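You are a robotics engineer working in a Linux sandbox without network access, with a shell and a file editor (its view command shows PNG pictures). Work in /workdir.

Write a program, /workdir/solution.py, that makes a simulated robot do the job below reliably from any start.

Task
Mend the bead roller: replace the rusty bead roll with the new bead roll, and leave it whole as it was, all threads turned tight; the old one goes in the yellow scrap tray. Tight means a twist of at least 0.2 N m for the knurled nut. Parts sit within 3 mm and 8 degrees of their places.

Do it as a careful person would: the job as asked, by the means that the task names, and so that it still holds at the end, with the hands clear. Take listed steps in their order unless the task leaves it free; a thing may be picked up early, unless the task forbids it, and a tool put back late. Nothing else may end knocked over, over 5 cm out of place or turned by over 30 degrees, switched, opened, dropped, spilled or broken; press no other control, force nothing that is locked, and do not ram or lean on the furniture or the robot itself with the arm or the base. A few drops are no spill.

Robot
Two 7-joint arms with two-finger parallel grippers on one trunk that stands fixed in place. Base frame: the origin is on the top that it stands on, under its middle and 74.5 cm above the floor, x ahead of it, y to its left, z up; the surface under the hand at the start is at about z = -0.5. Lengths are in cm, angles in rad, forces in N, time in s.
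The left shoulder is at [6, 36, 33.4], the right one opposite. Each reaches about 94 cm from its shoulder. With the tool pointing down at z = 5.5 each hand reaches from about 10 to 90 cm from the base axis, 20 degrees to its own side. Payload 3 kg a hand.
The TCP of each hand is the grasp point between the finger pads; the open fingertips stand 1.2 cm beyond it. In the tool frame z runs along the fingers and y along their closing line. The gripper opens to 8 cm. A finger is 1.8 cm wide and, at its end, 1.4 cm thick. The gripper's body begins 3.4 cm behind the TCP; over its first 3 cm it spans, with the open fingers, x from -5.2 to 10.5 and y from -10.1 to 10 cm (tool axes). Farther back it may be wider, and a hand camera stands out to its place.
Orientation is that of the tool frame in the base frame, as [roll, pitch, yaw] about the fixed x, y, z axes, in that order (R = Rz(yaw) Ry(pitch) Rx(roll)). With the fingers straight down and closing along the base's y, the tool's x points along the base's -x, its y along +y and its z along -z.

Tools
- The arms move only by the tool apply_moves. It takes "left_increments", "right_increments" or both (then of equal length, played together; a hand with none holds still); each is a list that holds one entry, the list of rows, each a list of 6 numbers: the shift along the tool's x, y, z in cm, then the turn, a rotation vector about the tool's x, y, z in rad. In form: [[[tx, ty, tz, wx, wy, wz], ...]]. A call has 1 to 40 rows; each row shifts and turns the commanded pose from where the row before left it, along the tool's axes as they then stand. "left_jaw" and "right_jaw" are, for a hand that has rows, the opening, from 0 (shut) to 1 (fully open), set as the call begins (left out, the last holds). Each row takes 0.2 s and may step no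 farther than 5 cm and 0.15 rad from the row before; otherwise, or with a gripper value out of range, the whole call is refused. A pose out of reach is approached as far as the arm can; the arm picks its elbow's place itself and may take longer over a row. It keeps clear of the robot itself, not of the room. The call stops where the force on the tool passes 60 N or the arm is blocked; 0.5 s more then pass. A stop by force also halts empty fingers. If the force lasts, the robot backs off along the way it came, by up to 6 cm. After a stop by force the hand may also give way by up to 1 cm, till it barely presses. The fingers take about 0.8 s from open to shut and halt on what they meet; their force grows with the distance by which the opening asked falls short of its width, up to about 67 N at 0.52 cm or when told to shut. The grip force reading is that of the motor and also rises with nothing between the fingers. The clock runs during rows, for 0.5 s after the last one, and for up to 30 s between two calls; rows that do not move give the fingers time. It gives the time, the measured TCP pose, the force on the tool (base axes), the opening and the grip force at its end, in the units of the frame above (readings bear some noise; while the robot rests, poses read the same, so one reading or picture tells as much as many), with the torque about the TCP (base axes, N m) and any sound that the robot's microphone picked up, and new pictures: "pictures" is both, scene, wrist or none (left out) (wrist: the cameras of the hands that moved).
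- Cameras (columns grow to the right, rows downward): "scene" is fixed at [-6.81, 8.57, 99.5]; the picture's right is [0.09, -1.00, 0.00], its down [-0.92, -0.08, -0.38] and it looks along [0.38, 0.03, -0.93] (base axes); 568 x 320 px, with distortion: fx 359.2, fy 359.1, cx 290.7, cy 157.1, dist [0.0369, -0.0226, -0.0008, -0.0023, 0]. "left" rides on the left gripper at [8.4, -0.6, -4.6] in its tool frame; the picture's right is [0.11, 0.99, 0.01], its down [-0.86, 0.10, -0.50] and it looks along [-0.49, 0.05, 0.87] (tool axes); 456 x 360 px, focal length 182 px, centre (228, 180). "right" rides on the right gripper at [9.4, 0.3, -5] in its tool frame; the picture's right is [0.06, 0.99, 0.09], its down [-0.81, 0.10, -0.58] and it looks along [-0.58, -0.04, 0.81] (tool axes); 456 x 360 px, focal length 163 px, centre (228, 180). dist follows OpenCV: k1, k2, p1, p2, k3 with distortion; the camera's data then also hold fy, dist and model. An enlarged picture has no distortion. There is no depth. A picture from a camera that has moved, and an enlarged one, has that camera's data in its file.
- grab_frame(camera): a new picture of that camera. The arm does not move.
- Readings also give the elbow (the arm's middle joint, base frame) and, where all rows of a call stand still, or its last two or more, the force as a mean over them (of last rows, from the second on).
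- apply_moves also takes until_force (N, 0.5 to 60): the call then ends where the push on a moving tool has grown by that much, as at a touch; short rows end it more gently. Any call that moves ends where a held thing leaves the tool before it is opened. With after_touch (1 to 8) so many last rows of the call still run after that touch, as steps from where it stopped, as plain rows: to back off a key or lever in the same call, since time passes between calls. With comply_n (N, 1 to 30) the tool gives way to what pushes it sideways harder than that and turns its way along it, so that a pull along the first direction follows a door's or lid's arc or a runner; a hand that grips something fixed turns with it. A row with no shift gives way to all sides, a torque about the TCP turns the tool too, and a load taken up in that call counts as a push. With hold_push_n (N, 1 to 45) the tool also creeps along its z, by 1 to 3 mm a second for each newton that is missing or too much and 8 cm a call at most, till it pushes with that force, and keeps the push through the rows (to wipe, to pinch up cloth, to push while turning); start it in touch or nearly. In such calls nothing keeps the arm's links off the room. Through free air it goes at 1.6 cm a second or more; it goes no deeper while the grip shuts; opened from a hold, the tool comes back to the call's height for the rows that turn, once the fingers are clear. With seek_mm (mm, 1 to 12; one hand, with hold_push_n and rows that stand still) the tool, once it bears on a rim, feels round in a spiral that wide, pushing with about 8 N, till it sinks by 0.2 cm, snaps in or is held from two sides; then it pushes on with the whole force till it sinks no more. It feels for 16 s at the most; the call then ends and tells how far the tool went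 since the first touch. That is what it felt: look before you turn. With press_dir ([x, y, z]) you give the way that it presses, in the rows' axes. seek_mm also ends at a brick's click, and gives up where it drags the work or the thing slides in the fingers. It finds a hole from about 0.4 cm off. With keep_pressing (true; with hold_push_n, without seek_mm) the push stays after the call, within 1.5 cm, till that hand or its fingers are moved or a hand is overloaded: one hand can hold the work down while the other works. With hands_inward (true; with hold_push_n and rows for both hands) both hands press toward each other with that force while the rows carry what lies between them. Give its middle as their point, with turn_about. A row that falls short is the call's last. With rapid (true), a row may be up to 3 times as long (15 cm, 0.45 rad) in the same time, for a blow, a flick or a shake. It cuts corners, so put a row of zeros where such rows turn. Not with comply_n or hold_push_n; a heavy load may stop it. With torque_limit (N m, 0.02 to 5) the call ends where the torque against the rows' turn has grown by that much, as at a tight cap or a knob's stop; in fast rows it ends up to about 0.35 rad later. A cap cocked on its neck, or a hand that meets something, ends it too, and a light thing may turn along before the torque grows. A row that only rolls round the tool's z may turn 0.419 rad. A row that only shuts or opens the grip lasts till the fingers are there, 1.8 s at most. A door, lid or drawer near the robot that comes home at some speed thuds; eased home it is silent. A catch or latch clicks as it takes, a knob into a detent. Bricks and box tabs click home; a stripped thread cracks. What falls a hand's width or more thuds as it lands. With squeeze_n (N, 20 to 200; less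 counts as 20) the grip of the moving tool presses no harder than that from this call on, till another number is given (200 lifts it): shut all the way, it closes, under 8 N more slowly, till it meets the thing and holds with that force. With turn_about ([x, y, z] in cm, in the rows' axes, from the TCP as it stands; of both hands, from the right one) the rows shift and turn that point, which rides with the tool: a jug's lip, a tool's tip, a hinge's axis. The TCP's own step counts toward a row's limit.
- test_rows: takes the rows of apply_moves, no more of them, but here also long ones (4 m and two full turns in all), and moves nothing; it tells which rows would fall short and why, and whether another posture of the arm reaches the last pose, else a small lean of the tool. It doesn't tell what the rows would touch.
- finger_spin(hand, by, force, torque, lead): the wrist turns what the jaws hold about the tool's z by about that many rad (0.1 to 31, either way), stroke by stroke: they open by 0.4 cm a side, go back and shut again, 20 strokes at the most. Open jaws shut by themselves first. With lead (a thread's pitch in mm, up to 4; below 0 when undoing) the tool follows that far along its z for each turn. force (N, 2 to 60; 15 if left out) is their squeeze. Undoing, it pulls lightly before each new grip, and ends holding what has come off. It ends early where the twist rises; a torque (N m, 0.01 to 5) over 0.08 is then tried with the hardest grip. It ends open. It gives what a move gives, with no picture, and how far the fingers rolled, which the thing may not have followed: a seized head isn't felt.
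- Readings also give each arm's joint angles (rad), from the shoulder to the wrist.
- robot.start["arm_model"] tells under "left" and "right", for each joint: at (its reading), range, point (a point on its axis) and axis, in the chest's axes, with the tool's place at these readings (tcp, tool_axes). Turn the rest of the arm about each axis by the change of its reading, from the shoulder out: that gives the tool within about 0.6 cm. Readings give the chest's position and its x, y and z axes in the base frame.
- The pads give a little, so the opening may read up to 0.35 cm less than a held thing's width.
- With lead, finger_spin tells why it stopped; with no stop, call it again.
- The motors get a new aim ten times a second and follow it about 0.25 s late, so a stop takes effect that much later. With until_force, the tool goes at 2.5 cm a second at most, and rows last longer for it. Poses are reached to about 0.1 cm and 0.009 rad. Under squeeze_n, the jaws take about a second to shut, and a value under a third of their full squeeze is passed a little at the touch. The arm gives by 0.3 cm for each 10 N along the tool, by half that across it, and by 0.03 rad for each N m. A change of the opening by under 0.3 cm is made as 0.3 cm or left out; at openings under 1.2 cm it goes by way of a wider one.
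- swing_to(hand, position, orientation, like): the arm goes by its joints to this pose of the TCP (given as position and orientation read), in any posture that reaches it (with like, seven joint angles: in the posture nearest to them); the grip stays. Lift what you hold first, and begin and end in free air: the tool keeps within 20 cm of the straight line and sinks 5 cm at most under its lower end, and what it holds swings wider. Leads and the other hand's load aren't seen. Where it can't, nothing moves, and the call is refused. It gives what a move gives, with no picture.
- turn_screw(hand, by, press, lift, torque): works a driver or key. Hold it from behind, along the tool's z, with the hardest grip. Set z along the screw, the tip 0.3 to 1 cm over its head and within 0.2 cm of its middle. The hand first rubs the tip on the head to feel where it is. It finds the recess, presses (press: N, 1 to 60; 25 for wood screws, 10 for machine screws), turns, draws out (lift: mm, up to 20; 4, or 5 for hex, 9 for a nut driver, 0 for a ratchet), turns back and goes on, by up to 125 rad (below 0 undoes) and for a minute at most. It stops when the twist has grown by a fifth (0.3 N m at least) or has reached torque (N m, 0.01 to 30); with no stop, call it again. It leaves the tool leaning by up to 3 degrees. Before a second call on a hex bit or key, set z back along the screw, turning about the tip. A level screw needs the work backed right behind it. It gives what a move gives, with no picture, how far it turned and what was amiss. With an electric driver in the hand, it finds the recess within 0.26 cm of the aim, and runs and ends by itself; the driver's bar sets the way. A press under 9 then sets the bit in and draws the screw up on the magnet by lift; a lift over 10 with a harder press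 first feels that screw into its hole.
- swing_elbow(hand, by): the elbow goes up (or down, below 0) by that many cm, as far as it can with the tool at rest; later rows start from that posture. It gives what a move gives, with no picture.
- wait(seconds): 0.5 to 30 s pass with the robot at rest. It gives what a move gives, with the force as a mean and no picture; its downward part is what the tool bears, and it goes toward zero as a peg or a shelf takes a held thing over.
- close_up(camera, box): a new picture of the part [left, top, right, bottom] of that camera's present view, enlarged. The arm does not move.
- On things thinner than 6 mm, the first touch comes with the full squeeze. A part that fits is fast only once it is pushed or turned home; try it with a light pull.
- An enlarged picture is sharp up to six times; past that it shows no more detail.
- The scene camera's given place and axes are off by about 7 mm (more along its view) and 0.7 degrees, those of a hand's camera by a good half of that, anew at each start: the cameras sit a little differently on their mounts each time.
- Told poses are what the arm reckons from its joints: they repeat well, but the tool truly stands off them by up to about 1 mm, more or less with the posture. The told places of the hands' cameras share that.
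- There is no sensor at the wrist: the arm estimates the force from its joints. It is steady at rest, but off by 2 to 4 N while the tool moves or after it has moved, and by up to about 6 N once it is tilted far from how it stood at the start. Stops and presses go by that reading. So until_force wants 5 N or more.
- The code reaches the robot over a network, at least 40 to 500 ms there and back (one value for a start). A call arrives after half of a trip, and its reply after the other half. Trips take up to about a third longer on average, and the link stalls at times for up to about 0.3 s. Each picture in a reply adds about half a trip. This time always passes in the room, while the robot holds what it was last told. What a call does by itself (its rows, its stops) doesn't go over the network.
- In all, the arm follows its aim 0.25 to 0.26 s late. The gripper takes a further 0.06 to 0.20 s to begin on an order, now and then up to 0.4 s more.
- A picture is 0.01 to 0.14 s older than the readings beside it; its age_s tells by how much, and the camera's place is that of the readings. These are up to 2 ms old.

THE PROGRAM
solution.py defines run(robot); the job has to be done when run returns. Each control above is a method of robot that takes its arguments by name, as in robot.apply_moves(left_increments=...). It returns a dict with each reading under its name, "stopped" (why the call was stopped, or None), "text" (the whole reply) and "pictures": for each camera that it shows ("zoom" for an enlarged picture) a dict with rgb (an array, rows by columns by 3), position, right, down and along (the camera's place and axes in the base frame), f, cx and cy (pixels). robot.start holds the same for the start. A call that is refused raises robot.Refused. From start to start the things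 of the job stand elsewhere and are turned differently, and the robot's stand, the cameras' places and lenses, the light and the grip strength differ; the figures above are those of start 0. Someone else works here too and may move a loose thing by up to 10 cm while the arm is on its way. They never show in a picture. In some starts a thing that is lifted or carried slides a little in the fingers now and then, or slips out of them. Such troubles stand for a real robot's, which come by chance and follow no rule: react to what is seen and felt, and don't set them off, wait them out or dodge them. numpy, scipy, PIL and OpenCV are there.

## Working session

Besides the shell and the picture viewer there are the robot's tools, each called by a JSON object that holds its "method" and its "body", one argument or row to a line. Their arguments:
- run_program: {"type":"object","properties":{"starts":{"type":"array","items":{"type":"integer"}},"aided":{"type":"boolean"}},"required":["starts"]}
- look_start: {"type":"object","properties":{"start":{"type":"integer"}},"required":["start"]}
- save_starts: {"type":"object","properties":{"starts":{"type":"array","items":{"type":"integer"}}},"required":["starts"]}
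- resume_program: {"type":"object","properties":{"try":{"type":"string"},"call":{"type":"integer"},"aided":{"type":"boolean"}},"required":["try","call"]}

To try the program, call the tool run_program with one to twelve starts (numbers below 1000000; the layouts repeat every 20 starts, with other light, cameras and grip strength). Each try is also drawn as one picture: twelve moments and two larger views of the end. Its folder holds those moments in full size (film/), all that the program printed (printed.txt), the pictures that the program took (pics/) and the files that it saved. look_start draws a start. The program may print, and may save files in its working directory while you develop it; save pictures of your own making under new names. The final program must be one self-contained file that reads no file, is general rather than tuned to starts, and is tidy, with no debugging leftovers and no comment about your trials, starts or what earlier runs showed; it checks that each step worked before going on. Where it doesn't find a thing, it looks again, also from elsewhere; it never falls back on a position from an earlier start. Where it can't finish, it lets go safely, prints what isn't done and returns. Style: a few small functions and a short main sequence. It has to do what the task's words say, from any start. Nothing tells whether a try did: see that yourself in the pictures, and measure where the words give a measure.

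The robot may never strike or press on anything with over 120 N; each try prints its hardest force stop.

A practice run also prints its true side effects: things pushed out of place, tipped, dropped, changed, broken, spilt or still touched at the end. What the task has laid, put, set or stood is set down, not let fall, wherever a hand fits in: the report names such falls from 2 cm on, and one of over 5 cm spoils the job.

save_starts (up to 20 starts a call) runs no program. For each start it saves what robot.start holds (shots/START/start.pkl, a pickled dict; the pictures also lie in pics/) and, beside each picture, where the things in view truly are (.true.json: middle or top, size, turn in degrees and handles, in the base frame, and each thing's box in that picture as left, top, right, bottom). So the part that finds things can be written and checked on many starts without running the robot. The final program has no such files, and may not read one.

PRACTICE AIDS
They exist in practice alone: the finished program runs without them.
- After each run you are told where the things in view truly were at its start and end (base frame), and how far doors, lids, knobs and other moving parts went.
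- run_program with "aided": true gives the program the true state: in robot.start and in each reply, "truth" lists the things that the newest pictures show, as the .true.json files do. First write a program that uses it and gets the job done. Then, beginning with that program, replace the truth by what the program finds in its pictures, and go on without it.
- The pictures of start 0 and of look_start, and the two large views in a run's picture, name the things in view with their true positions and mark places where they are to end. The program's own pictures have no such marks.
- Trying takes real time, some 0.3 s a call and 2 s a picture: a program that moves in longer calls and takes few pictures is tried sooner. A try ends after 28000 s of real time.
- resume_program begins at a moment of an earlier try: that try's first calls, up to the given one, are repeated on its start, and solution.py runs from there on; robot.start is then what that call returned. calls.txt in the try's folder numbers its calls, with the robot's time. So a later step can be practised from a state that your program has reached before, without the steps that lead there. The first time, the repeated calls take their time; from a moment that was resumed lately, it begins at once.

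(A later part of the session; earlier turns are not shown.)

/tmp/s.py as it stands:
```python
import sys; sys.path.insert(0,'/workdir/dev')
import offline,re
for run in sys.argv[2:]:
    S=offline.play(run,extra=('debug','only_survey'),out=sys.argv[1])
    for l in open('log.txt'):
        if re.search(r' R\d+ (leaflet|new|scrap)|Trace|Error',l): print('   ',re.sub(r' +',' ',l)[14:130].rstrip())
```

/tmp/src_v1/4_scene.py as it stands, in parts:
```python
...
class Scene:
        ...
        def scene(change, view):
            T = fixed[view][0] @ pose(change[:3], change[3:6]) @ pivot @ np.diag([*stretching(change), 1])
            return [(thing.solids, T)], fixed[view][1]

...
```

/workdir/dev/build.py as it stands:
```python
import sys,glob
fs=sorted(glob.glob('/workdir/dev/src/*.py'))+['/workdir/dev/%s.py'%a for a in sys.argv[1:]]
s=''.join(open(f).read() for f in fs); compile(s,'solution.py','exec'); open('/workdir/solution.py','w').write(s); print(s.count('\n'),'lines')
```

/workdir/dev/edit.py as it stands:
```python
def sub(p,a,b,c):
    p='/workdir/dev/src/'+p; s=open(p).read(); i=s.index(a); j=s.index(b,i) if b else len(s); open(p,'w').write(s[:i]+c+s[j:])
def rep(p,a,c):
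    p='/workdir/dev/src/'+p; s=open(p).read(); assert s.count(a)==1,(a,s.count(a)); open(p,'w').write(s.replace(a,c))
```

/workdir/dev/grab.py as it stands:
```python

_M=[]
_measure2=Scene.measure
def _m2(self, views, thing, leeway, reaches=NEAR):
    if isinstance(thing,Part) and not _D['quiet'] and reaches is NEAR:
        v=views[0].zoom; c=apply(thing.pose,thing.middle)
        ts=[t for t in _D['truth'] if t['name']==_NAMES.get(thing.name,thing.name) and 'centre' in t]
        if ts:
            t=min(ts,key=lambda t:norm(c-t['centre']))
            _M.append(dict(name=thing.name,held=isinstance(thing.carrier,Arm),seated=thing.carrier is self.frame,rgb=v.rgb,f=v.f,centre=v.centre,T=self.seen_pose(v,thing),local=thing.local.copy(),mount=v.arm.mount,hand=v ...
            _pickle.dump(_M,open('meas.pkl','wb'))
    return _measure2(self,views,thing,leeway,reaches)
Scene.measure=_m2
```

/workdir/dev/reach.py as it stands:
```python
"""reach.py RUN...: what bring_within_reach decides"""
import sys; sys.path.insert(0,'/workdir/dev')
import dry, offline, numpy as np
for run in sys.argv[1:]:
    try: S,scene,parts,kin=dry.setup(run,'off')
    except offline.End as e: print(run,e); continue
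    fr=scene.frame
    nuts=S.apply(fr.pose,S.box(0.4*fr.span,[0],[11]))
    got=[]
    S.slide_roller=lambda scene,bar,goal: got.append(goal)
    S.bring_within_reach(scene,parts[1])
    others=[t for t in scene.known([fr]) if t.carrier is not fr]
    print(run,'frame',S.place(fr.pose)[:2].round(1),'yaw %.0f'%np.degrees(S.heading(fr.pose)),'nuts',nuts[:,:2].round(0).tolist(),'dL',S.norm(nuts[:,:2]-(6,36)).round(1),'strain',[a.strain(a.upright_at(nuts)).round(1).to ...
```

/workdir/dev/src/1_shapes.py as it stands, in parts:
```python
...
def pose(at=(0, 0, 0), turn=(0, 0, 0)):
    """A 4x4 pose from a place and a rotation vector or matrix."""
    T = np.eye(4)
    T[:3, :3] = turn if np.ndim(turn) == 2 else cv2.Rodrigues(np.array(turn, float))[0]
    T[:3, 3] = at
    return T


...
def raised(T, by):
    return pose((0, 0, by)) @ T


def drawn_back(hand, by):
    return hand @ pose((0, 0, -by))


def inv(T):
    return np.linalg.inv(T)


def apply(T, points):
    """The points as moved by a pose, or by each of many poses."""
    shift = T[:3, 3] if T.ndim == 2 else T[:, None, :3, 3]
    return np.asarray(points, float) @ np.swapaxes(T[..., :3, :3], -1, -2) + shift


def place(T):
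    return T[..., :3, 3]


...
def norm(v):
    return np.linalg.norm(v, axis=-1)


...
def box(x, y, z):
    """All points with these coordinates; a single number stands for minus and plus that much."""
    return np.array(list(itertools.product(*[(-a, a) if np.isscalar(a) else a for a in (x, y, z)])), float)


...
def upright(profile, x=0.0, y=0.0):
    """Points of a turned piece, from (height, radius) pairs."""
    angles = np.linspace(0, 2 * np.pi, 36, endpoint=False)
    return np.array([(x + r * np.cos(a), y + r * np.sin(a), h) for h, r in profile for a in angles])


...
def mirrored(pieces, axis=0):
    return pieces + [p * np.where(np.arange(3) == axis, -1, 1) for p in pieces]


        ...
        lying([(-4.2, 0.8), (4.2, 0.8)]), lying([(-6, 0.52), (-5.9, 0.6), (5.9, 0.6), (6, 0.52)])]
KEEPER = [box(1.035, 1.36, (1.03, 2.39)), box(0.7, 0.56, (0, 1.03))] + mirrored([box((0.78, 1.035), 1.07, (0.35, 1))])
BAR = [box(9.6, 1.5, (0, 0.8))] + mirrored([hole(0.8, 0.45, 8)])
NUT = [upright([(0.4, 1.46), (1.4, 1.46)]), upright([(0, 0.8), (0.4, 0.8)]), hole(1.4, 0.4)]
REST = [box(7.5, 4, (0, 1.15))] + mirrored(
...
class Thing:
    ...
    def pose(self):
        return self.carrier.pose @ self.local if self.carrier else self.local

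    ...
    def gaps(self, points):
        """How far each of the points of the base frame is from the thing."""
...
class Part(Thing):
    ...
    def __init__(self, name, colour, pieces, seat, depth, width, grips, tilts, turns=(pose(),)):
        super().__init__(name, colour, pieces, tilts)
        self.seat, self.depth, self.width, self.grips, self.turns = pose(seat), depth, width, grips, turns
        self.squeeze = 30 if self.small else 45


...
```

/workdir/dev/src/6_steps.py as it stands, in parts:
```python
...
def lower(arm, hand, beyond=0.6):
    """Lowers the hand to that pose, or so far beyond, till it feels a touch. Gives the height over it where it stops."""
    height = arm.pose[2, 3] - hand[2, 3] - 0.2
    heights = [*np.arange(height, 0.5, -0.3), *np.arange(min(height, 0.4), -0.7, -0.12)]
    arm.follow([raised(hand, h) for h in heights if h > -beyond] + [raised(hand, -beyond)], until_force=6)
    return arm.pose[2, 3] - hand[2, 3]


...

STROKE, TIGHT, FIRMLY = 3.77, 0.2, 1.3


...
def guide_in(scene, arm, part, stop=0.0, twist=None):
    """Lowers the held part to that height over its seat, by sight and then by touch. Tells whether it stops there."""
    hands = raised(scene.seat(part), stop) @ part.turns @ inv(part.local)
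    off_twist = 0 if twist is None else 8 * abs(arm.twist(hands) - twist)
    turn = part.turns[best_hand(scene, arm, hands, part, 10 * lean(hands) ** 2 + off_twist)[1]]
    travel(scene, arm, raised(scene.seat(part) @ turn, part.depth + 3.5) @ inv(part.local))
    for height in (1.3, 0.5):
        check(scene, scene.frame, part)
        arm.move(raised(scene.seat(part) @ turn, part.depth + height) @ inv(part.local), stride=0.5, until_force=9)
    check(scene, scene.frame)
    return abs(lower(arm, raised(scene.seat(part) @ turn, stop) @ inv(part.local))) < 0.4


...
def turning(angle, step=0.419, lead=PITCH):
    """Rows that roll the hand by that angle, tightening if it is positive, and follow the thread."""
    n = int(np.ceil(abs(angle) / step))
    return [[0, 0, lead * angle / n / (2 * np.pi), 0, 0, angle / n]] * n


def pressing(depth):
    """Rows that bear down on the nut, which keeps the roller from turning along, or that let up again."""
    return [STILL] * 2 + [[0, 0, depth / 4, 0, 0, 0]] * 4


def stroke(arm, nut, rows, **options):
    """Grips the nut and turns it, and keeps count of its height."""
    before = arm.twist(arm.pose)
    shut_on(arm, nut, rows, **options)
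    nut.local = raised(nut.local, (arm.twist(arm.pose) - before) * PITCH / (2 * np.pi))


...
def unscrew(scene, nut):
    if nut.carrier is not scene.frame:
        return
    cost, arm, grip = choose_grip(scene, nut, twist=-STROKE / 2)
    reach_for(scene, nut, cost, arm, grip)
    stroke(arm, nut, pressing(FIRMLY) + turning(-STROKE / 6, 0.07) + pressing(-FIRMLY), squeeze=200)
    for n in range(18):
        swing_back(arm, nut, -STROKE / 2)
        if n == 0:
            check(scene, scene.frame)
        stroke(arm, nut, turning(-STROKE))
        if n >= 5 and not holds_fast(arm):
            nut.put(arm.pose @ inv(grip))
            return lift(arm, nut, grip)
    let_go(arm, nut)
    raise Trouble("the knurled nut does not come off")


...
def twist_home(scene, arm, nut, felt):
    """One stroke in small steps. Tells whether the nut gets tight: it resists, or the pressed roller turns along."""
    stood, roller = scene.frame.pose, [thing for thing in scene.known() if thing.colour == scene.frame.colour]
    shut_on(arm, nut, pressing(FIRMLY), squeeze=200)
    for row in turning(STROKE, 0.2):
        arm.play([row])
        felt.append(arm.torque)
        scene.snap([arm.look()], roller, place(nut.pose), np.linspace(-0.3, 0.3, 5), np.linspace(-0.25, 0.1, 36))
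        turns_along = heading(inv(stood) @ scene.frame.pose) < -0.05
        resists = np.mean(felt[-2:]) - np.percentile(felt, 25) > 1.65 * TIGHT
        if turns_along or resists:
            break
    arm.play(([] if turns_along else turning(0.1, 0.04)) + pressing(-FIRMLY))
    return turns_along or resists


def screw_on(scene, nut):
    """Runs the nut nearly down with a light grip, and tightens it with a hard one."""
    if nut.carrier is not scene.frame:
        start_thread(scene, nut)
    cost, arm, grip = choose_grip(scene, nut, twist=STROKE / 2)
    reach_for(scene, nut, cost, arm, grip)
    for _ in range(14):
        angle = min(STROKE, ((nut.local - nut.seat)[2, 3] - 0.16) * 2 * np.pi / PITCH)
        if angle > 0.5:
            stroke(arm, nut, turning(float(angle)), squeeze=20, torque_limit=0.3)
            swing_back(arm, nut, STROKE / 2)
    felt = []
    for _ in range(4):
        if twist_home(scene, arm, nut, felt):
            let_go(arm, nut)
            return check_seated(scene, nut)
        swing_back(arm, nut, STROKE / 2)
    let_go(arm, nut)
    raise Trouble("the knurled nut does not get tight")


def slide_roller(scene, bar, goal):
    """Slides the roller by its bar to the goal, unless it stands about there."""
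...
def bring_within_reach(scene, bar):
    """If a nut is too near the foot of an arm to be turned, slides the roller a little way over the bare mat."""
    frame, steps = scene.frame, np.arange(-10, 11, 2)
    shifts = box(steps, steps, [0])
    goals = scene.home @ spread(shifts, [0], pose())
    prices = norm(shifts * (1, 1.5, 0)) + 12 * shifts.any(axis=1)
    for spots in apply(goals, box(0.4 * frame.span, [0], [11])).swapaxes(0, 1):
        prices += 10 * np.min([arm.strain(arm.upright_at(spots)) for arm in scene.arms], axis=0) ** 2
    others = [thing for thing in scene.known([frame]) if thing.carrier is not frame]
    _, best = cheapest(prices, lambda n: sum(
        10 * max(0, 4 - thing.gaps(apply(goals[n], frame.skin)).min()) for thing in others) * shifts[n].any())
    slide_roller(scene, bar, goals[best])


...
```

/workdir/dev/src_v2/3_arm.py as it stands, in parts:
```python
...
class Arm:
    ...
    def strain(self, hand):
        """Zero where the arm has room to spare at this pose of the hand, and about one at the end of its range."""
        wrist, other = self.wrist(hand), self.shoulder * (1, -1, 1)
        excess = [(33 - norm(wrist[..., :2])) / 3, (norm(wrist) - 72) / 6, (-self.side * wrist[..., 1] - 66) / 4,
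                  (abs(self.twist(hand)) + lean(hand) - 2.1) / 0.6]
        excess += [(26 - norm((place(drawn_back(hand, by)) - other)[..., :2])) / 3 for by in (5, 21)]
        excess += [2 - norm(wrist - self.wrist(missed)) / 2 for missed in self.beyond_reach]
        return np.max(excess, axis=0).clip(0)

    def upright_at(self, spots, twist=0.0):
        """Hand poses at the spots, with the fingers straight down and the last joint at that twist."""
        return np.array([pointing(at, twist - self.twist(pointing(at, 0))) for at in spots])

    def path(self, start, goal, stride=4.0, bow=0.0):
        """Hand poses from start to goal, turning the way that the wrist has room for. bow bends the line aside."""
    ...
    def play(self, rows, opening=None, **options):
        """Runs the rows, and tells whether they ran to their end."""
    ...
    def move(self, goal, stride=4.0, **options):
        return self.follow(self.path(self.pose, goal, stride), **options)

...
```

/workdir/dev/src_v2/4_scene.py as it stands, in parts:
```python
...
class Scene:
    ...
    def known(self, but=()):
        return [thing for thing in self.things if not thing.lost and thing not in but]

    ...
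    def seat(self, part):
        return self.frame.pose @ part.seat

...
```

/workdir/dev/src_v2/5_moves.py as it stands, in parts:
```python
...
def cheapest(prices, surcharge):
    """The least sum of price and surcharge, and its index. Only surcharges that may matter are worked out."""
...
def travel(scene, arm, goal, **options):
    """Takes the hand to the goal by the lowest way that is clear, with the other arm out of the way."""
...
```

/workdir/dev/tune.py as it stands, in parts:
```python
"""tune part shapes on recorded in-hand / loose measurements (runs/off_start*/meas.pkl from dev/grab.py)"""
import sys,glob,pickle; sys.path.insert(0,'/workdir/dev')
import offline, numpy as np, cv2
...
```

```bash
cd /workdir && python3 - <<'EOF'
import sys; sys.path.insert(0,'/workdir/dev')
from edit import *
rep('1_shapes.py','KEEPER = [box(1.035, 1.36, (1.03, 2.39)), box(0.7, 0.56, (0, 1.03))] + mirrored([box((0.78, 1.035), 1.07, (0.35, 1))])','KEEPER = [box(1.055, 1.375, (1.06, 2.4)), box(0.7, 0.56, (0, 1.06))] + mirrored([box((0.78, 1.055), 1.08, (0.37, 1))])')
rep('1_shapes.py','upright([(0.4, 1.46), (1.4, 1.46)])','upright([(0.4, 1.47), (1.4, 1.47)])')
rep('1_shapes.py','        self.squeeze = 30 if self.small else 45\n','        self.squeeze, self.misses = 30 if self.small else 45, 0\n')
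rep('3_arm.py','(26 - norm((place(drawn_back(hand, by)) - other)[..., :2])) / 3','(28 - norm((place(drawn_back(hand, by)) - other)[..., :2])) / 4')
rep('6_steps.py','STROKE, TIGHT, FIRMLY = 3.77, 0.2, 1.3\n','''STROKE, TIGHT, FIRMLY = 3.77, 0.2, 1.2
# How the hand shifts its aim, in its own axes, after each time that a part has missed its seat.
NUDGES = [(x, y, 0) for x, y in ((0, 0), (0.1, 0), (-0.1, 0), (0, 0.1), (0, -0.1), (0.2, 0), (-0.2, 0), (0, 0))]
''')
rep('6_steps.py','''    return abs(lower(arm, raised(scene.seat(part) @ turn, stop) @ inv(part.local))) < 0.4
''','''    home = abs(lower(arm, hand_at(stop) @ pose(NUDGES[part.misses]))) < 0.4
    part.misses += not home
    return home
''')
rep('6_steps.py','''Tells whether it stops there."""
''','''Tells whether it stops there."""
    def hand_at(height):
        return raised(scene.seat(part) @ turn, height) @ inv(part.local)

''')
rep('6_steps.py','travel(scene, arm, raised(scene.seat(part) @ turn, part.depth + 3.5) @ inv(part.local))','travel(scene, arm, hand_at(part.depth + 3.5))')
rep('6_steps.py','arm.move(raised(scene.seat(part) @ turn, part.depth + height) @ inv(part.local), stride','arm.move(hand_at(part.depth + height), stride')
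rep('6_steps.py','[[0, 0, depth / 4, 0, 0, 0]] * 4','[[0, 0, depth / 8, 0, 0, 0]] * 8')
rep('6_steps.py','''    stroke(arm, nut, pressing(FIRMLY) + turning(-STROKE / 6, 0.07) + pressing(-FIRMLY), squeeze=200)
''','''    for _ in range(3):
        stroke(arm, nut, pressing(FIRMLY) + turning(-STROKE / 6, 0.07) + pressing(-FIRMLY), squeeze=200)
        if not arm.stopped:
            break
''')
rep('6_steps.py','''        arm.play([row])
        felt''','''        if arm.stopped or not arm.play([row]):
            return False
        felt''')
rep('6_steps.py','''    felt = []
    for _ in range(4):''','''    felt = []
    for _ in range(6):''')
sub('6_steps.py','    prices = norm(shifts * (1, 1.5, 0))','    slide_roller(scene, bar, goals[best])','''    prices = 0.5 * norm(shifts * (1, 1.5, 0)) + 4 * shifts.any(axis=1)
    for spots in apply(goals, box(0.4 * frame.span, [0], [11])).swapaxes(0, 1):
        prices += 30 * np.min([arm.strain(arm.upright_at(spots)) for arm in scene.arms], axis=0) ** 2
    others = [thing for thing in scene.known([frame]) if thing.carrier is not frame]
    with_hand = np.vstack([frame.skin] + mirrored([upright([(14, 11)], 0.4 * frame.span)]))
    _, best = cheapest(prices, lambda n: shifts[n].any() * sum(
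        10 * max(0, 3 - thing.gaps(apply(goals[n], with_hand)).min()) for thing in others))
''')
EOF
python3 dev/reach.py 032_start16 032_start5 032_start31 023_start7 > /tmp/a.txt & python3 dev/reach.py 021_start21 021_start23 024_start4 024_start8 025_start14; wait; cat /tmp/a.txt
```

```text
021_start21 frame [22.6 10.9] yaw 55 nuts [[18.0, 4.0], [27.0, 17.0]] dL [33.9 28.1] strain [[0.0, 0.0], [0.0, 1.6]] shift [0. 0.] {'scrap ': 4.6, 'roll r': 10.0, 'leafle': 9.8, 'trunk': 3.1, 'new ro': 14.8}
021_start23 frame [28.9 21.4] yaw 65 nuts [[26.0, 14.0], [32.0, 28.0]] dL [29.3 27.2] strain [[0.0, 0.2], [1.2, 1.9]] shift [0. 0.] {'scrap ': 11.7, 'roll r': 6.1, 'leafle': 9.4, 'trunk': 3.9, 'new ro': 10.9}
024_start4 frame [27.5 10.4] yaw 90 nuts [[28.0, 3.0], [27.0, 18.0]] dL [39.7 28. ] strain [[0.0, 0.0], [0.0, 1.7]] shift [0. 0.] {'scrap ': 4.1, 'roll r': 9.2, 'leafle': 10.4, 'trunk': 6.2, 'new ro': 8.9}
024_start8 frame [23.2 11.6] yaw -159 nuts [[30.0, 14.0], [16.0, 9.0]] dL [32.6 29. ] strain [[0.0, 0.0], [0.1, 1.3]] shift [0. 0.] {'scrap ': 7.1, 'roll r': 17.7, 'leafle': 8.9, 'trunk': 3.0, 'new ro': 20.7}
025_start14 frame [28.2 11.6] yaw -105 nuts [[30.0, 19.0], [26.0, 4.0]] dL [29.5 37.8] strain [[0.0, 0.0], [1.2, 0.0]] shift [0. 0.] {'scrap ': 5.0, 'roll r': 13.2, 'leafle': 10.9, 'trunk': 4.5, 'new ro': 10.9}
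032_start16 frame [21.6 15.5] yaw 175 nuts [[29.0, 15.0], [14.0, 16.0]] dL [31.3 21.4] strain [[0.0, 1.6], [0.6, 3.9]] shift [ 3.7 -4.3] {'scrap ': 16.2, 'roll r': 7.1, 'leafle': 11.2, 'trunk': 3.1, 'new ro': 10.1}
032_start5 frame [23.1 11.1] yaw -70 nuts [[21.0, 18.0], [26.0, 4.0]] dL [23.  37.5] strain [[1.2, 0.0], [3.3, 0.0]] shift [6.3 0.2] {'scrap ': 4.5, 'roll r': 12.5, 'leafle': 20.2, 'trunk': 3.1, 'new ro': 15.3}
032_start31 frame [19.  18.1] yaw -96 nuts [[20.0, 26.0], [18.0, 11.0]] dL [17.3 28.2] strain [[2.7, 0.0], [5.2, 1.6]] shift [  4.9 -10.6] {'scrap ': 15.1, 'roll r': 6.6, 'leafle': 24.1, 'trunk': 3.0, 'new ro': 8.9}
023_start7 frame [26.3 15.1] yaw -75 nuts [[24.0, 22.0], [28.0, 8.0]] dL [22.9 35.9] strain [[1.3, 0.0], [3.4, 0.0]] shift [ 1.6 -5.8] {'scrap ': 10.4, 'roll r': 9.8, 'leafle': 5.1, 'trunk': 3.2, 'new ro': 12.7}
```

```bash
cd /workdir && python3 dev/dry.py off 032_start16 023_start7 2>&1 | cut -c1-400 && python3 dev/build.py debug
```

```text
032_start16 3.1r 2.7r 0.4r 0.2r 0.2r 0.2r 4.3r 27.0l 4.0l 0.2r 0.5r 0.2r 0.9r 1.9r 0.0r 1.3r 0.1r | knu[18  0] knu[36 24] bri[ 45 -36] kee[27  0] kee[33 -3] new[42 42] | clear (1.2, 0.0, 48) strain (1.82, 1.39, 115)
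023_start7 0.0r 1.6r 1.4r 0.0r 0.0r 0.0r 3.6r 7.5l 3.7l 0.0r 0.1r 0.0r 0.1r 2.2r 0.1r 0.6r 0.0r | knu[15  3] knu[15  9] bri[ 45 -24] kee[ 39 -18] kee[33 30] new[42 51] | clear (0.96, 0.0, 186) strain (2.98, 0.18, 68)
1523 lines
```

{"method": "run_program", "body": {
  "starts": [40,41,43,47,52,53,54,55,56,57,58,59],
  "aided": true
}}

```text
start 40: the program ran to its end; ended at 707 s after 471 calls; force stops 0; side effects: none; picture: runs/033_start40/film.png
truly, at the start (base frame, cm): bead roller frame middle [28.7, 10.1, 5.0], turned -125.0 degrees; new bead roll middle [27.6, 41.6, 2.5], turned 37.0 degrees; bridge bar middle [28.7, 10.1, 9.2], turned -125.0 degrees; bearing keeper middle [31.6, 14.1, 7.6], turned -125.0 degrees; bearing keeper middle [25.9, 6.1, 7.6], turned -125.0 degrees; knurled nut middle [33.3, 16.6, 10.4], turned -103.0 degrees; knurled nut middle [24.2, 3.6, 10.4], turned -163.0 degrees; rusty bead roll middle [28.7, 10.1, 5.7], turned -125.0 degrees; yellow scrap tray top [23.7, -13.0, -0.1], turned -87.0 degrees; bead roller leaflet middle [52.5, 5.4, 12.8], turned -91.0 degrees; roll rest middle [26.8, 41.9, 1.3], turned -88.0 degrees
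truly, at the end (base frame, cm): bead roller frame middle [28.7, 10.0, 5.0], turned -127.0 degrees; new bead roll middle [28.8, 10.0, 5.7], turned 54.0 degrees; bridge bar middle [28.7, 10.0, 9.2], turned -127.0 degrees; bearing keeper middle [31.7, 14.0, 7.6], turned -126.0 degrees; bearing keeper middle [25.8, 6.1, 7.6], turned -126.0 degrees; knurled nut middle [33.4, 16.4, 10.3], turned -40.0 degrees; knurled nut middle [24.0, 3.7, 10.3], turned 151.0 degrees; rusty bead roll middle [24.0, -12.9, 1.8], turned -164.0 degrees; yellow scrap tray top [23.7, -13.0, -0.1], turned -87.0 degrees; roll rest middle [26.8, 41.9, 1.3], turned -88.0 degrees
The bead roller is mended.
clock 707 calls 471 pics 175 real 1037 cpu 38

start 41: the program ran to its end; ended at 1126 s after 629 calls; force stops 0; side effects: none; picture: runs/033_start41/film.png
truly, at the start (base frame, cm): bead roller frame middle [22.5, 11.0, 5.3], turned -125.0 degrees; new bead roll middle [32.1, 36.6, 2.8], turned 157.0 degrees; bridge bar middle [22.5, 11.0, 9.6], turned -125.0 degrees; knurled nut middle [27.1, 17.6, 10.9], turned -169.0 degrees; knurled nut middle [18.0, 4.4, 10.9], turned -111.0 degrees; rusty bead roll middle [22.5, 11.0, 6.1], turned -125.0 degrees; yellow scrap tray top [22.3, -15.7, 0.2], turned -111.0 degrees; bead roller leaflet middle [51.7, 9.4, 13.1], turned -92.0 degrees; roll rest middle [32.9, 38.7, 1.6], turned -96.0 degrees
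truly, at the end (base frame, cm): bead roller frame middle [22.4, 10.7, 5.3], turned -125.0 degrees; new bead roll middle [22.5, 10.7, 6.1], turned 55.0 degrees; bridge bar middle [22.5, 10.7, 9.6], turned -125.0 degrees; bearing keeper middle [25.3, 14.8, 8.0], turned -125.0 degrees; knurled nut middle [27.0, 17.2, 10.7], turned 82.0 degrees; knurled nut middle [17.9, 4.1, 10.7], turned 161.0 degrees; rusty bead roll middle [22.3, -15.6, 2.1], turned -151.0 degrees; yellow scrap tray top [22.3, -15.7, 0.2], turned -110.0 degrees; roll rest middle [32.9, 38.7, 1.6], turned -96.0 degrees; shop rag middle [53.9, 89.5, 16.9], its own corners [[49.3, 96.3, 16.0], [56.3, 97.1, 16.1], [66.1, 87.5, 18.7], [49.3, 77.6, 16.3]], 53% lying open; orange t-shirt middle [19.2, 82.1, 3.9], its own corners (two of the hem, then the upper outer ends) [[8.3, 82.6, 0.6], [21.0, 83.2, -0.1], [9.2, 72.1, 0.9], [11.8, 89.2, -0.1]], the middle of its top edge [31.0, 79.6, 0.3], 13% lying open
Trying again: the keeper was not where it had been.
Trying again: the keeper slipped out of the fingers.
Trying again: the knurled nut has not caught its thread.
The bead roller is mended.
clock 1126 calls 629 pics 254 real 1487 cpu 121

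start 43: the program ran to its end; ended at 1016 s after 563 calls; force stops 0; side effects: none; picture: runs/033_start43/film.png
truly, at the start (base frame, cm): bead roller frame middle [28.9, 21.4, 4.7], turned -115.0 degrees; new bead roll middle [28.5, 47.1, 2.2], turned 152.0 degrees; bridge bar middle [28.9, 21.4, 8.9], turned -115.0 degrees; bearing keeper middle [30.9, 25.8, 7.3], turned -115.0 degrees; bearing keeper middle [26.8, 16.9, 7.3], turned -115.0 degrees; knurled nut middle [32.2, 28.5, 10.0], turned -115.0 degrees; knurled nut middle [25.6, 14.3, 10.0], turned -115.0 degrees; rusty bead roll middle [28.9, 21.4, 5.4], turned -115.0 degrees; bead roller leaflet middle [56.7, 19.9, 12.5], turned -92.0 degrees; roll rest middle [27.7, 45.9, 1.0], turned -93.0 degrees; shop rag middle [54.2, 92.0, 16.3], its own corners [[49.1, 98.5, 15.5], [56.1, 99.7, 15.6], [66.4, 90.8, 18.1], [50.3, 79.8, 15.7]], 53% lying open; scrap tray middle [33.1, -11.4, 0.8], turned -88.0 degrees
truly, at the end (base frame, cm): bead roller frame middle [28.8, 21.4, 4.7], turned -115.0 degrees; new bead roll middle [28.8, 21.4, 5.4], turned 65.0 degrees; bridge bar middle [28.8, 21.4, 8.9], turned -115.0 degrees; bearing keeper middle [30.9, 25.8, 7.3], turned -115.0 degrees; bearing keeper middle [26.8, 16.9, 7.3], turned -115.0 degrees; knurled nut middle [32.1, 28.5, 10.0], turned -137.0 degrees; knurled nut middle [25.6, 14.3, 10.0], turned 155.0 degrees; rusty bead roll middle [33.0, -11.1, 1.5], turned -137.0 degrees; yellow scrap tray top [33.1, -11.4, -0.3], turned -88.0 degrees; roll rest middle [27.7, 45.9, 1.0], turned -93.0 degrees; shop rag middle [54.2, 92.0, 16.3], its own corners [[49.1, 98.5, 15.5], [56.1, 99.7, 15.6], [66.4, 90.8, 18.1], [50.3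, 79.8, 15.7]], 53% lying open; orange t-shirt middle [20.0, 82.4, 3.4], its own corners (two of the hem, then the upper outer ends) [[9.0, 82.2, 0.0], [21.7, 83.7, -0.6], [10.5, 71.9, 0.3], [12.1, 89.1, -0.6]], the middle of its top edge [31.9, 80.7, -0.2], 13% lying open
Trying again: the knurled nut was not where it had been.
The bead roller is mended.
clock 1016 calls 563 pics 213 real 1340 cpu 59

start 47: the program ran to its end; ended at 824 s after 596 calls; force stops 0; side effects: none; picture: runs/033_start47/film.png
truly, at the start (base frame, cm): bead roller frame middle [26.4, 15.1, 5.2], turned -75.0 degrees; new bead roll middle [25.9, 40.6, 2.8], turned -161.0 degrees; bridge bar middle [26.4, 15.1, 9.3], turned -75.0 degrees; bearing keeper middle [25.1, 19.7, 7.7], turned -75.0 degrees; bearing keeper middle [27.6, 10.5, 7.7], turned -75.0 degrees; knurled nut middle [24.4, 22.4, 10.4], turned 170.0 degrees; knurled nut middle [28.3, 7.8, 10.5], turned 177.0 degrees; rusty bead roll middle [26.4, 15.1, 5.9], turned -75.0 degrees; bead roller leaflet middle [49.1, 11.8, 13.2], turned -96.0 degrees; roll rest middle [25.3, 42.3, 1.6], turned -89.0 degrees; scrap tray middle [22.4, -16.0, 1.3], turned -74.0 degrees
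truly, at the end (base frame, cm): bead roller frame middle [26.4, 14.9, 5.2], turned -75.0 degrees; new bead roll middle [26.4, 14.8, 5.9], turned 105.0 degrees; bridge bar middle [26.4, 14.9, 9.3], turned -75.0 degrees; bearing keeper middle [25.2, 19.4, 7.7], turned -75.0 degrees; bearing keeper middle [27.6, 10.3, 7.7], turned -75.0 degrees; knurled nut middle [24.5, 22.2, 10.3], turned 70.0 degrees; knurled nut middle [28.3, 7.5, 10.3], turned -11.0 degrees; rusty bead roll middle [23.9, -15.1, 2.0], turned -61.0 degrees; yellow scrap tray top [22.5, -15.9, 0.3], turned -74.0 degrees; roll rest middle [25.3, 42.0, 1.6], turned -88.0 degrees; shop rag middle [55.3, 86.2, 17.0], its own corners [[51.1, 93.3, 16.1], [58.2, 93.7, 16.2], [67.3, 83.5, 18.8], [49.9, 74.7, 16.4]], 53% lying open; orange t-shirt middle [20.2, 81.1, 4.0], its own corners (two of the hem, then the upper outer ends) [[9.3, 82.3, 0.7], [22.0, 82.1, 0.0], [9.5, 71.8, 1.0], [13.2, 88.7, 0.0]], the middle of its top edge [31.8, 77.8, 0.4], 13% lying open
The bead roller is mended.
clock 824 calls 596 pics 244 real 1273 cpu 65

start 52: the program ran to its end; ended at 853 s after 578 calls; force stops 0; side effects: none; picture: runs/033_start52/film.png
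truly, at the start (base frame, cm): bead roller frame middle [35.7, -2.0, 5.1], turned -86.0 degrees; bridge bar middle [35.7, -2.0, 9.1], turned -86.0 degrees; knurled nut middle [35.2, 5.4, 10.1], turned -86.0 degrees; knurled nut middle [36.2, -9.4, 10.3], turned -56.0 degrees; rusty bead roll middle [35.7, -2.0, 5.8], turned -86.0 degrees; yellow scrap tray top [33.2, -23.9, 0.4], turned -84.0 degrees; bead roller leaflet middle [61.6, -0.9, 13.2], turned -94.0 degrees; scrap tray middle [33.2, -23.9, 1.5], turned -84.0 degrees
truly, at the end (base frame, cm): bead roller frame middle [35.5, -2.1, 5.1], turned -86.0 degrees; new bead roll middle [35.5, -2.2, 5.8], turned -86.0 degrees; bridge bar middle [35.5, -2.2, 9.1], turned -86.0 degrees; bearing keeper middle [35.2, 2.5, 7.6], turned -86.0 degrees; bearing keeper middle [35.9, -6.8, 7.6], turned -86.0 degrees; knurled nut middle [35.0, 5.3, 10.1], turned 26.0 degrees; knurled nut middle [36.0, -9.6, 10.1], turned 85.0 degrees; rusty bead roll middle [33.3, -24.1, 2.1], turned -76.0 degrees; yellow scrap tray top [33.2, -23.9, 0.4], turned -84.0 degrees; orange t-shirt middle [28.0, 75.8, 4.1], its own corners (two of the hem, then the upper outer ends) [[17.1, 76.1, 0.7], [29.8, 76.9, 0.1], [18.1, 65.7, 1.0], [20.5, 82.8, 0.1]], the middle of its top edge [39.8, 73.4, 0.5], 13% lying open; roll rest middle [37.2, 37.5, 1.6], turned -95.0 degrees; shop rag middle [62.7, 83.5, 17.0], its own corners [[58.0, 90.3, 16.2], [65.0, 91.1, 16.3], [74.8, 81.7, 18.8], [58.2, 71.6, 16.4]], 53% lying open
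Trying again: the new roll was not where it had been.
Trying again: the knurled nut has not caught its thread.
The bead roller is mended.
clock 852 calls 578 pics 240 real 1264 cpu 96

start 53: the program ran to its end; ended at 706 s after 491 calls; force stops 0; side effects: none; picture: runs/033_start53/film.png
truly, at the start (base frame, cm): bead roller frame middle [34.1, 8.2, 4.5], turned -111.0 degrees; new bead roll middle [36.6, 43.3, 2.1], turned 34.0 degrees; bridge bar middle [34.1, 8.2, 8.6], turned -111.0 degrees; bearing keeper middle [35.8, 12.6, 7.0], turned -111.0 degrees; bearing keeper middle [32.5, 3.7, 7.0], turned -111.0 degrees; knurled nut middle [36.8, 15.3, 9.8], turned 151.0 degrees; knurled nut middle [31.5, 1.1, 9.7], turned -117.0 degrees; rusty bead roll middle [34.1, 8.2, 5.2], turned -111.0 degrees; bead roller leaflet middle [58.4, 20.9, 12.5], turned -92.0 degrees; scrap tray middle [32.2, -17.9, 0.6], turned -115.0 degrees; roll rest middle [37.6, 43.3, 0.9], turned -94.0 degrees
truly, at the end (base frame, cm): bead roller frame middle [34.1, 8.1, 4.5], turned -111.0 degrees; new bead roll middle [34.1, 8.2, 5.2], turned -111.0 degrees; bridge bar middle [34.1, 8.2, 8.6], turned -111.0 degrees; bearing keeper middle [35.8, 12.6, 7.0], turned -111.0 degrees; bearing keeper middle [32.4, 3.7, 7.0], turned -111.0 degrees; knurled nut middle [36.8, 15.2, 9.6], turned -4.0 degrees; knurled nut middle [31.4, 1.0, 9.6], turned 159.0 degrees; rusty bead roll middle [32.2, -17.9, 1.3], turned -135.0 degrees; yellow scrap tray top [32.2, -17.9, -0.4], turned -115.0 degrees; roll rest middle [37.6, 43.3, 0.9], turned -94.0 degrees
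Trying again: the new roll has not gone home.
The bead roller is mended.
clock 706 calls 491 pics 195 real 994 cpu 48

start 54: the program ran to its end; ended at 768 s after 472 calls; force stops 0; side effects: none; picture: runs/033_start54/film.png
truly, at the start (base frame, cm): bead roller frame middle [28.2, 11.6, 5.3], turned -105.0 degrees; new bead roll middle [27.6, 40.8, 2.9], turned -38.0 degrees; bridge bar middle [28.2, 11.6, 9.6], turned -105.0 degrees; bearing keeper middle [29.5, 16.3, 7.9], turned -105.0 degrees; bearing keeper middle [26.9, 6.9, 7.9], turned -105.0 degrees; knurled nut middle [30.2, 19.2, 10.8], turned -60.0 degrees; knurled nut middle [26.1, 4.1, 10.6], turned -105.0 degrees; rusty bead roll middle [28.2, 11.6, 6.1], turned -105.0 degrees; yellow scrap tray top [35.9, -14.0, 0.3], turned -54.0 degrees; scrap tray middle [35.9, -14.0, 1.5], turned -54.0 degrees; bead roller leaflet middle [56.5, 14.6, 13.2], turned -90.0 degrees; roll rest middle [26.3, 42.8, 1.7], turned -92.0 degrees
truly, at the end (base frame, cm): bead roller frame middle [28.3, 11.6, 5.3], turned -105.0 degrees; new bead roll middle [28.3, 11.5, 6.1], turned -105.0 degrees; bridge bar middle [28.3, 11.6, 9.6], turned -106.0 degrees; bearing keeper middle [29.6, 16.3, 7.9], turned -105.0 degrees; bearing keeper middle [27.0, 6.9, 7.9], turned -105.0 degrees; knurled nut middle [30.3, 19.1, 10.6], turned -131.0 degrees; knurled nut middle [26.2, 4.0, 10.6], turned 90.0 degrees; rusty bead roll middle [35.8, -14.1, 2.1], turned -135.0 degrees; yellow scrap tray top [35.9, -14.0, 0.3], turned -54.0 degrees; roll rest middle [26.3, 42.8, 1.7], turned -92.0 degrees
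The bead roller is mended.
clock 768 calls 472 pics 173 real 1177 cpu 59

start 55: the program ran to its end; ended at 1117 s after 686 calls; force stops 0; side effects: none; picture: runs/033_start55/film.png
truly, at the start (base frame, cm): bead roller frame middle [38.8, 10.3, 4.9], turned -108.0 degrees; new bead roll middle [31.8, 37.9, 2.4], turned 140.0 degrees; bridge bar middle [38.8, 10.3, 9.2], turned -108.0 degrees; bearing keeper middle [40.3, 15.1, 7.5], turned -108.0 degrees; bearing keeper middle [37.3, 5.5, 7.5], turned -108.0 degrees; knurled nut middle [41.2, 17.9, 10.4], turned -74.0 degrees; knurled nut middle [36.4, 2.7, 10.3], turned -108.0 degrees; rusty bead roll middle [38.8, 10.3, 5.7], turned -108.0 degrees; bead roller leaflet middle [59.7, 2.8, 12.6], turned -90.0 degrees; scrap tray middle [36.8, -21.9, 0.9], turned -122.0 degrees; roll rest middle [33.2, 37.0, 1.2], turned -90.0 degrees
truly, at the end (base frame, cm): bead roller frame middle [38.8, 10.3, 4.9], turned -108.0 degrees; new bead roll middle [38.8, 10.4, 5.6], turned 72.0 degrees; bridge bar middle [38.8, 10.3, 9.2], turned -108.0 degrees; bearing keeper middle [40.3, 15.1, 7.5], turned -108.0 degrees; bearing keeper middle [37.3, 5.6, 7.5], turned -108.0 degrees; knurled nut middle [41.2, 17.9, 10.3], turned 7.0 degrees; knurled nut middle [36.4, 2.7, 10.3], turned -15.0 degrees; rusty bead roll middle [36.8, -22.0, 1.6], turned -135.0 degrees; yellow scrap tray top [36.8, -21.9, -0.2], turned -122.0 degrees; shop rag middle [53.6, 84.3, 16.4], its own corners [[48.3, 90.7, 15.6], [55.2, 92.2, 15.7], [65.9, 83.6, 18.2], [50.2, 72.1, 15.8]], 53% lying open; roll rest middle [33.2, 37.0, 1.2], turned -90.0 degrees; orange t-shirt middle [19.8, 73.4, 3.5], its own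 corners (two of the hem, then the upper outer ends) [[8.9, 72.8, 0.1], [21.5, 74.7, -0.5], [10.8, 62.5, 0.4], [11.7, 79.7, -0.5]], the middle of its top edge [31.8, 72.2, -0.1], 13% lying open
Trying again: the new roll has not gone home.
The bead roller is mended.
clock 1117 calls 686 pics 306 real 1431 cpu 146

start 56: the program ran to its end; ended at 877 s after 535 calls; force stops 0; side effects: none; picture: runs/033_start56/film.png
truly, at the start (base frame, cm): bead roller frame middle [21.6, 15.5, 4.5], turned -5.0 degrees; new bead roll middle [25.3, 33.3, 2.1], turned -179.0 degrees; bridge bar middle [21.6, 15.5, 8.6], turned -5.0 degrees; bearing keeper middle [16.8, 15.8, 7.0], turned -5.0 degrees; bearing keeper middle [26.3, 15.1, 7.0], turned -5.0 degrees; knurled nut middle [14.0, 16.1, 9.9], turned 72.0 degrees; knurled nut middle [29.1, 14.8, 9.8], turned -145.0 degrees; rusty bead roll middle [21.6, 15.5, 5.2], turned -5.0 degrees; yellow scrap tray top [23.0, -18.1, -0.4], turned -82.0 degrees; bead roller leaflet middle [50.7, 3.1, 12.5], turned -98.0 degrees; roll rest middle [26.1, 35.3, 1.0], turned -90.0 degrees
truly, at the end (base frame, cm): bead roller frame middle [21.7, 15.4, 4.5], turned -5.0 degrees; new bead roll middle [21.6, 15.4, 5.2], turned -5.0 degrees; bridge bar middle [21.6, 15.5, 8.6], turned -5.0 degrees; bearing keeper middle [17.0, 15.9, 7.0], turned -5.0 degrees; bearing keeper middle [26.4, 15.0, 7.0], turned -5.0 degrees; knurled nut middle [14.1, 16.1, 9.6], turned -178.0 degrees; knurled nut middle [29.2, 14.8, 9.6], turned -64.0 degrees; rusty bead roll middle [25.4, -17.4, 1.4], turned -78.0 degrees; yellow scrap tray top [23.6, -17.9, -0.4], turned -82.0 degrees; roll rest middle [26.1, 35.3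, 1.0], turned -90.0 degrees; orange t-shirt middle [19.9, 78.8, 3.4], its own corners (two of the hem, then the upper outer ends) [[9.0, 79.6, 0.0], [21.7, 79.9, -0.6], [9.5, 69.1, 0.3], [12.6, 86.1, -0.6]], the middle of its top edge [31.6, 75.9, -0.2], 13% lying open
The bead roller is mended.
clock 876 calls 535 pics 203 real 1322 cpu 66

start 57: the program ran to its end; ended at 905 s after 565 calls; force stops 0; side effects: none; picture: runs/033_start57/film.png
truly, at the start (base frame, cm): bead roller frame middle [25.1, 5.2, 5.0], turned -163.0 degrees; new bead roll middle [34.2, 34.6, 2.6], turned 22.0 degrees; bridge bar middle [25.1, 5.2, 9.1], turned -163.0 degrees; bearing keeper middle [29.7, 6.6, 7.5], turned -163.0 degrees; bearing keeper middle [20.6, 3.8, 7.5], turned -163.0 degrees; knurled nut middle [32.5, 7.5, 10.2], turned -163.0 degrees; knurled nut middle [17.8, 2.9, 10.2], turned -163.0 degrees; rusty bead roll middle [25.1, 5.2, 5.7], turned -163.0 degrees; yellow scrap tray top [31.5, -15.1, 0.1], turned -90.0 degrees; bead roller leaflet middle [55.6, 21.2, 12.9], turned -79.0 degrees; scrap tray middle [31.5, -15.1, 1.2], turned -90.0 degrees; roll rest middle [33.3, 36.5, 1.4], turned -51.0 degrees
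truly, at the end (base frame, cm): bead roller frame middle [25.1, 5.3, 5.0], turned -164.0 degrees; new bead roll middle [25.1, 5.3, 5.7], turned -164.0 degrees; bridge bar middle [25.1, 5.3, 9.1], turned -164.0 degrees; bearing keeper middle [29.7, 6.6, 7.5], turned -164.0 degrees; bearing keeper middle [20.5, 3.9, 7.5], turned -164.0 degrees; knurled nut middle [32.5, 7.4, 10.2], turned -154.0 degrees; knurled nut middle [17.7, 3.1, 10.2], turned -43.0 degrees; rusty bead roll middle [31.4, -14.7, 1.9], turned 179.0 degrees; yellow scrap tray top [31.5, -15.1, 0.1], turned -90.0 degrees; roll rest middle [33.3, 36.5, 1.4], turned -51.0 degrees; shop rag middle [49.4, 90.3, 16.7], its own corners [[44.0, 96.5, 15.9], [50.9, 98.1, 16.0], [61.7, 89.8, 18.5], [46.2, 77.9, 16.1]], 53% lying open; orange t-shirt middle [15.8, 78.8, 3.8], its own corners (two of the hem, then the upper outer ends) [[4.9, 77.9, 0.4], [17.4, 80.1, -0.2], [7.0, 67.7, 0.7], [7.5, 85.0, -0.2]], the middle of its top edge [27.8, 77.7, 0.2], 13% lying open
Trying again: the knurled nut has not caught its thread.
Trying again: the knurled nut slipped out of the fingers.
The bead roller is mended.
clock 905 calls 565 pics 211 real 1274 cpu 64

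start 58: the program ran to its end; ended at 1055 s after 532 calls; force stops 0; side effects: none; picture: runs/033_start58/film.png
truly, at the start (base frame, cm): bead roller frame middle [25.8, 10.5, 5.0], turned -144.0 degrees; new bead roll middle [33.8, 38.3, 2.9], turned 97.0 degrees; bridge bar middle [25.8, 10.5, 9.0], turned -144.0 degrees; bearing keeper middle [29.6, 13.3, 7.5], turned -144.0 degrees; bearing keeper middle [21.9, 7.7, 7.5], turned -144.0 degrees; knurled nut middle [31.9, 15.0, 10.2], turned 149.0 degrees; knurled nut middle [19.6, 6.0, 10.1], turned -144.0 degrees; rusty bead roll middle [25.8, 10.5, 5.7], turned -144.0 degrees; yellow scrap tray top [36.2, -11.2, 0.1], turned -130.0 degrees; bead roller leaflet middle [60.8, 15.6, 13.0], turned -91.0 degrees; roll rest middle [33.9, 38.3, 1.4], turned -83.0 degrees; scrap tray middle [36.2, -11.2, 1.2], turned -130.0 degrees
truly, at the end (base frame, cm): bead roller frame middle [25.6, 10.3, 5.0], turned -145.0 degrees; new bead roll middle [25.6, 10.2, 5.7], turned 35.0 degrees; bridge bar middle [25.7, 10.3, 9.0], turned -145.0 degrees; bearing keeper middle [29.5, 12.9, 7.5], turned 35.0 degrees; bearing keeper middle [21.7, 7.5, 7.5], turned -145.0 degrees; knurled nut middle [31.9, 14.6, 10.1], turned 2.0 degrees; knurled nut middle [19.4, 5.9, 10.1], turned 177.0 degrees; rusty bead roll middle [36.2, -11.0, 1.8], turned -165.0 degrees; yellow scrap tray top [36.2, -11.2, 0.1], turned -130.0 degrees; roll rest middle [33.9, 38.3, 1.4], turned -83.0 degrees
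Trying again: the keeper slipped out of the fingers.
The bead roller is mended.
clock 1055 calls 532 pics 202 real 1462 cpu 83

start 59: the program ran to its end; ended at 1156 s after 578 calls; force stops 0; side effects: none; picture: runs/033_start59/film.png
truly, at the start (base frame, cm): bead roller frame middle [31.6, 9.6, 5.3], turned -169.0 degrees; new bead roll middle [35.8, 41.5, 2.9], turned 27.0 degrees; bridge bar middle [31.6, 9.6, 9.5], turned -169.0 degrees; bearing keeper middle [36.4, 10.5, 7.9], turned -169.0 degrees; bearing keeper middle [26.8, 8.6, 7.9], turned -169.0 degrees; knurled nut middle [39.2, 11.1, 10.7], turned -13.0 degrees; knurled nut middle [24.0, 8.1, 10.8], turned -113.0 degrees; rusty bead roll middle [31.6, 9.6, 6.1], turned -169.0 degrees; yellow scrap tray top [38.2, -21.6, 0.3], turned -114.0 degrees; bead roller leaflet middle [59.8, 8.3, 13.2], turned -90.0 degrees; scrap tray middle [38.2, -21.6, 1.4], turned -114.0 degrees; roll rest middle [33.8, 42.1, 1.7], turned -108.0 degrees
truly, at the end (base frame, cm): bead roller frame middle [31.6, 9.6, 5.3], turned -169.0 degrees; new bead roll middle [31.5, 9.5, 6.0], turned -169.0 degrees; bridge bar middle [31.6, 9.5, 9.5], turned -169.0 degrees; bearing keeper middle [36.4, 10.5, 7.9], turned -169.0 degrees; bearing keeper middle [26.8, 8.6, 7.9], turned -169.0 degrees; knurled nut middle [39.2, 11.1, 10.6], turned 36.0 degrees; knurled nut middle [24.0, 8.1, 10.6], turned 6.0 degrees; rusty bead roll middle [38.3, -21.7, 2.1], turned 135.0 degrees; yellow scrap tray top [38.2, -21.6, 0.3], turned -114.0 degrees; roll rest middle [33.8, 42.1, 1.7], turned -108.0 degrees; orange t-shirt middle [18.5, 78.8, 4.0], its own corners (two of the hem, then the upper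 outer ends) [[7.6, 77.8, 0.7], [20.2, 80.1, 0.1], [9.8, 67.6, 1.0], [10.2, 84.9, 0.1]], the middle of its top edge [30.5, 77.8, 0.5], 13% lying open
Trying again: the new roll has not gone home.
Trying again: the new roll slipped out of the fingers.
Trying again: the new roll slipped out of the fingers.
Trying again: the new roll has not gone home.
The bead roller is mended.
clock 1155 calls 578 pics 227 real 1639 cpu 100
```

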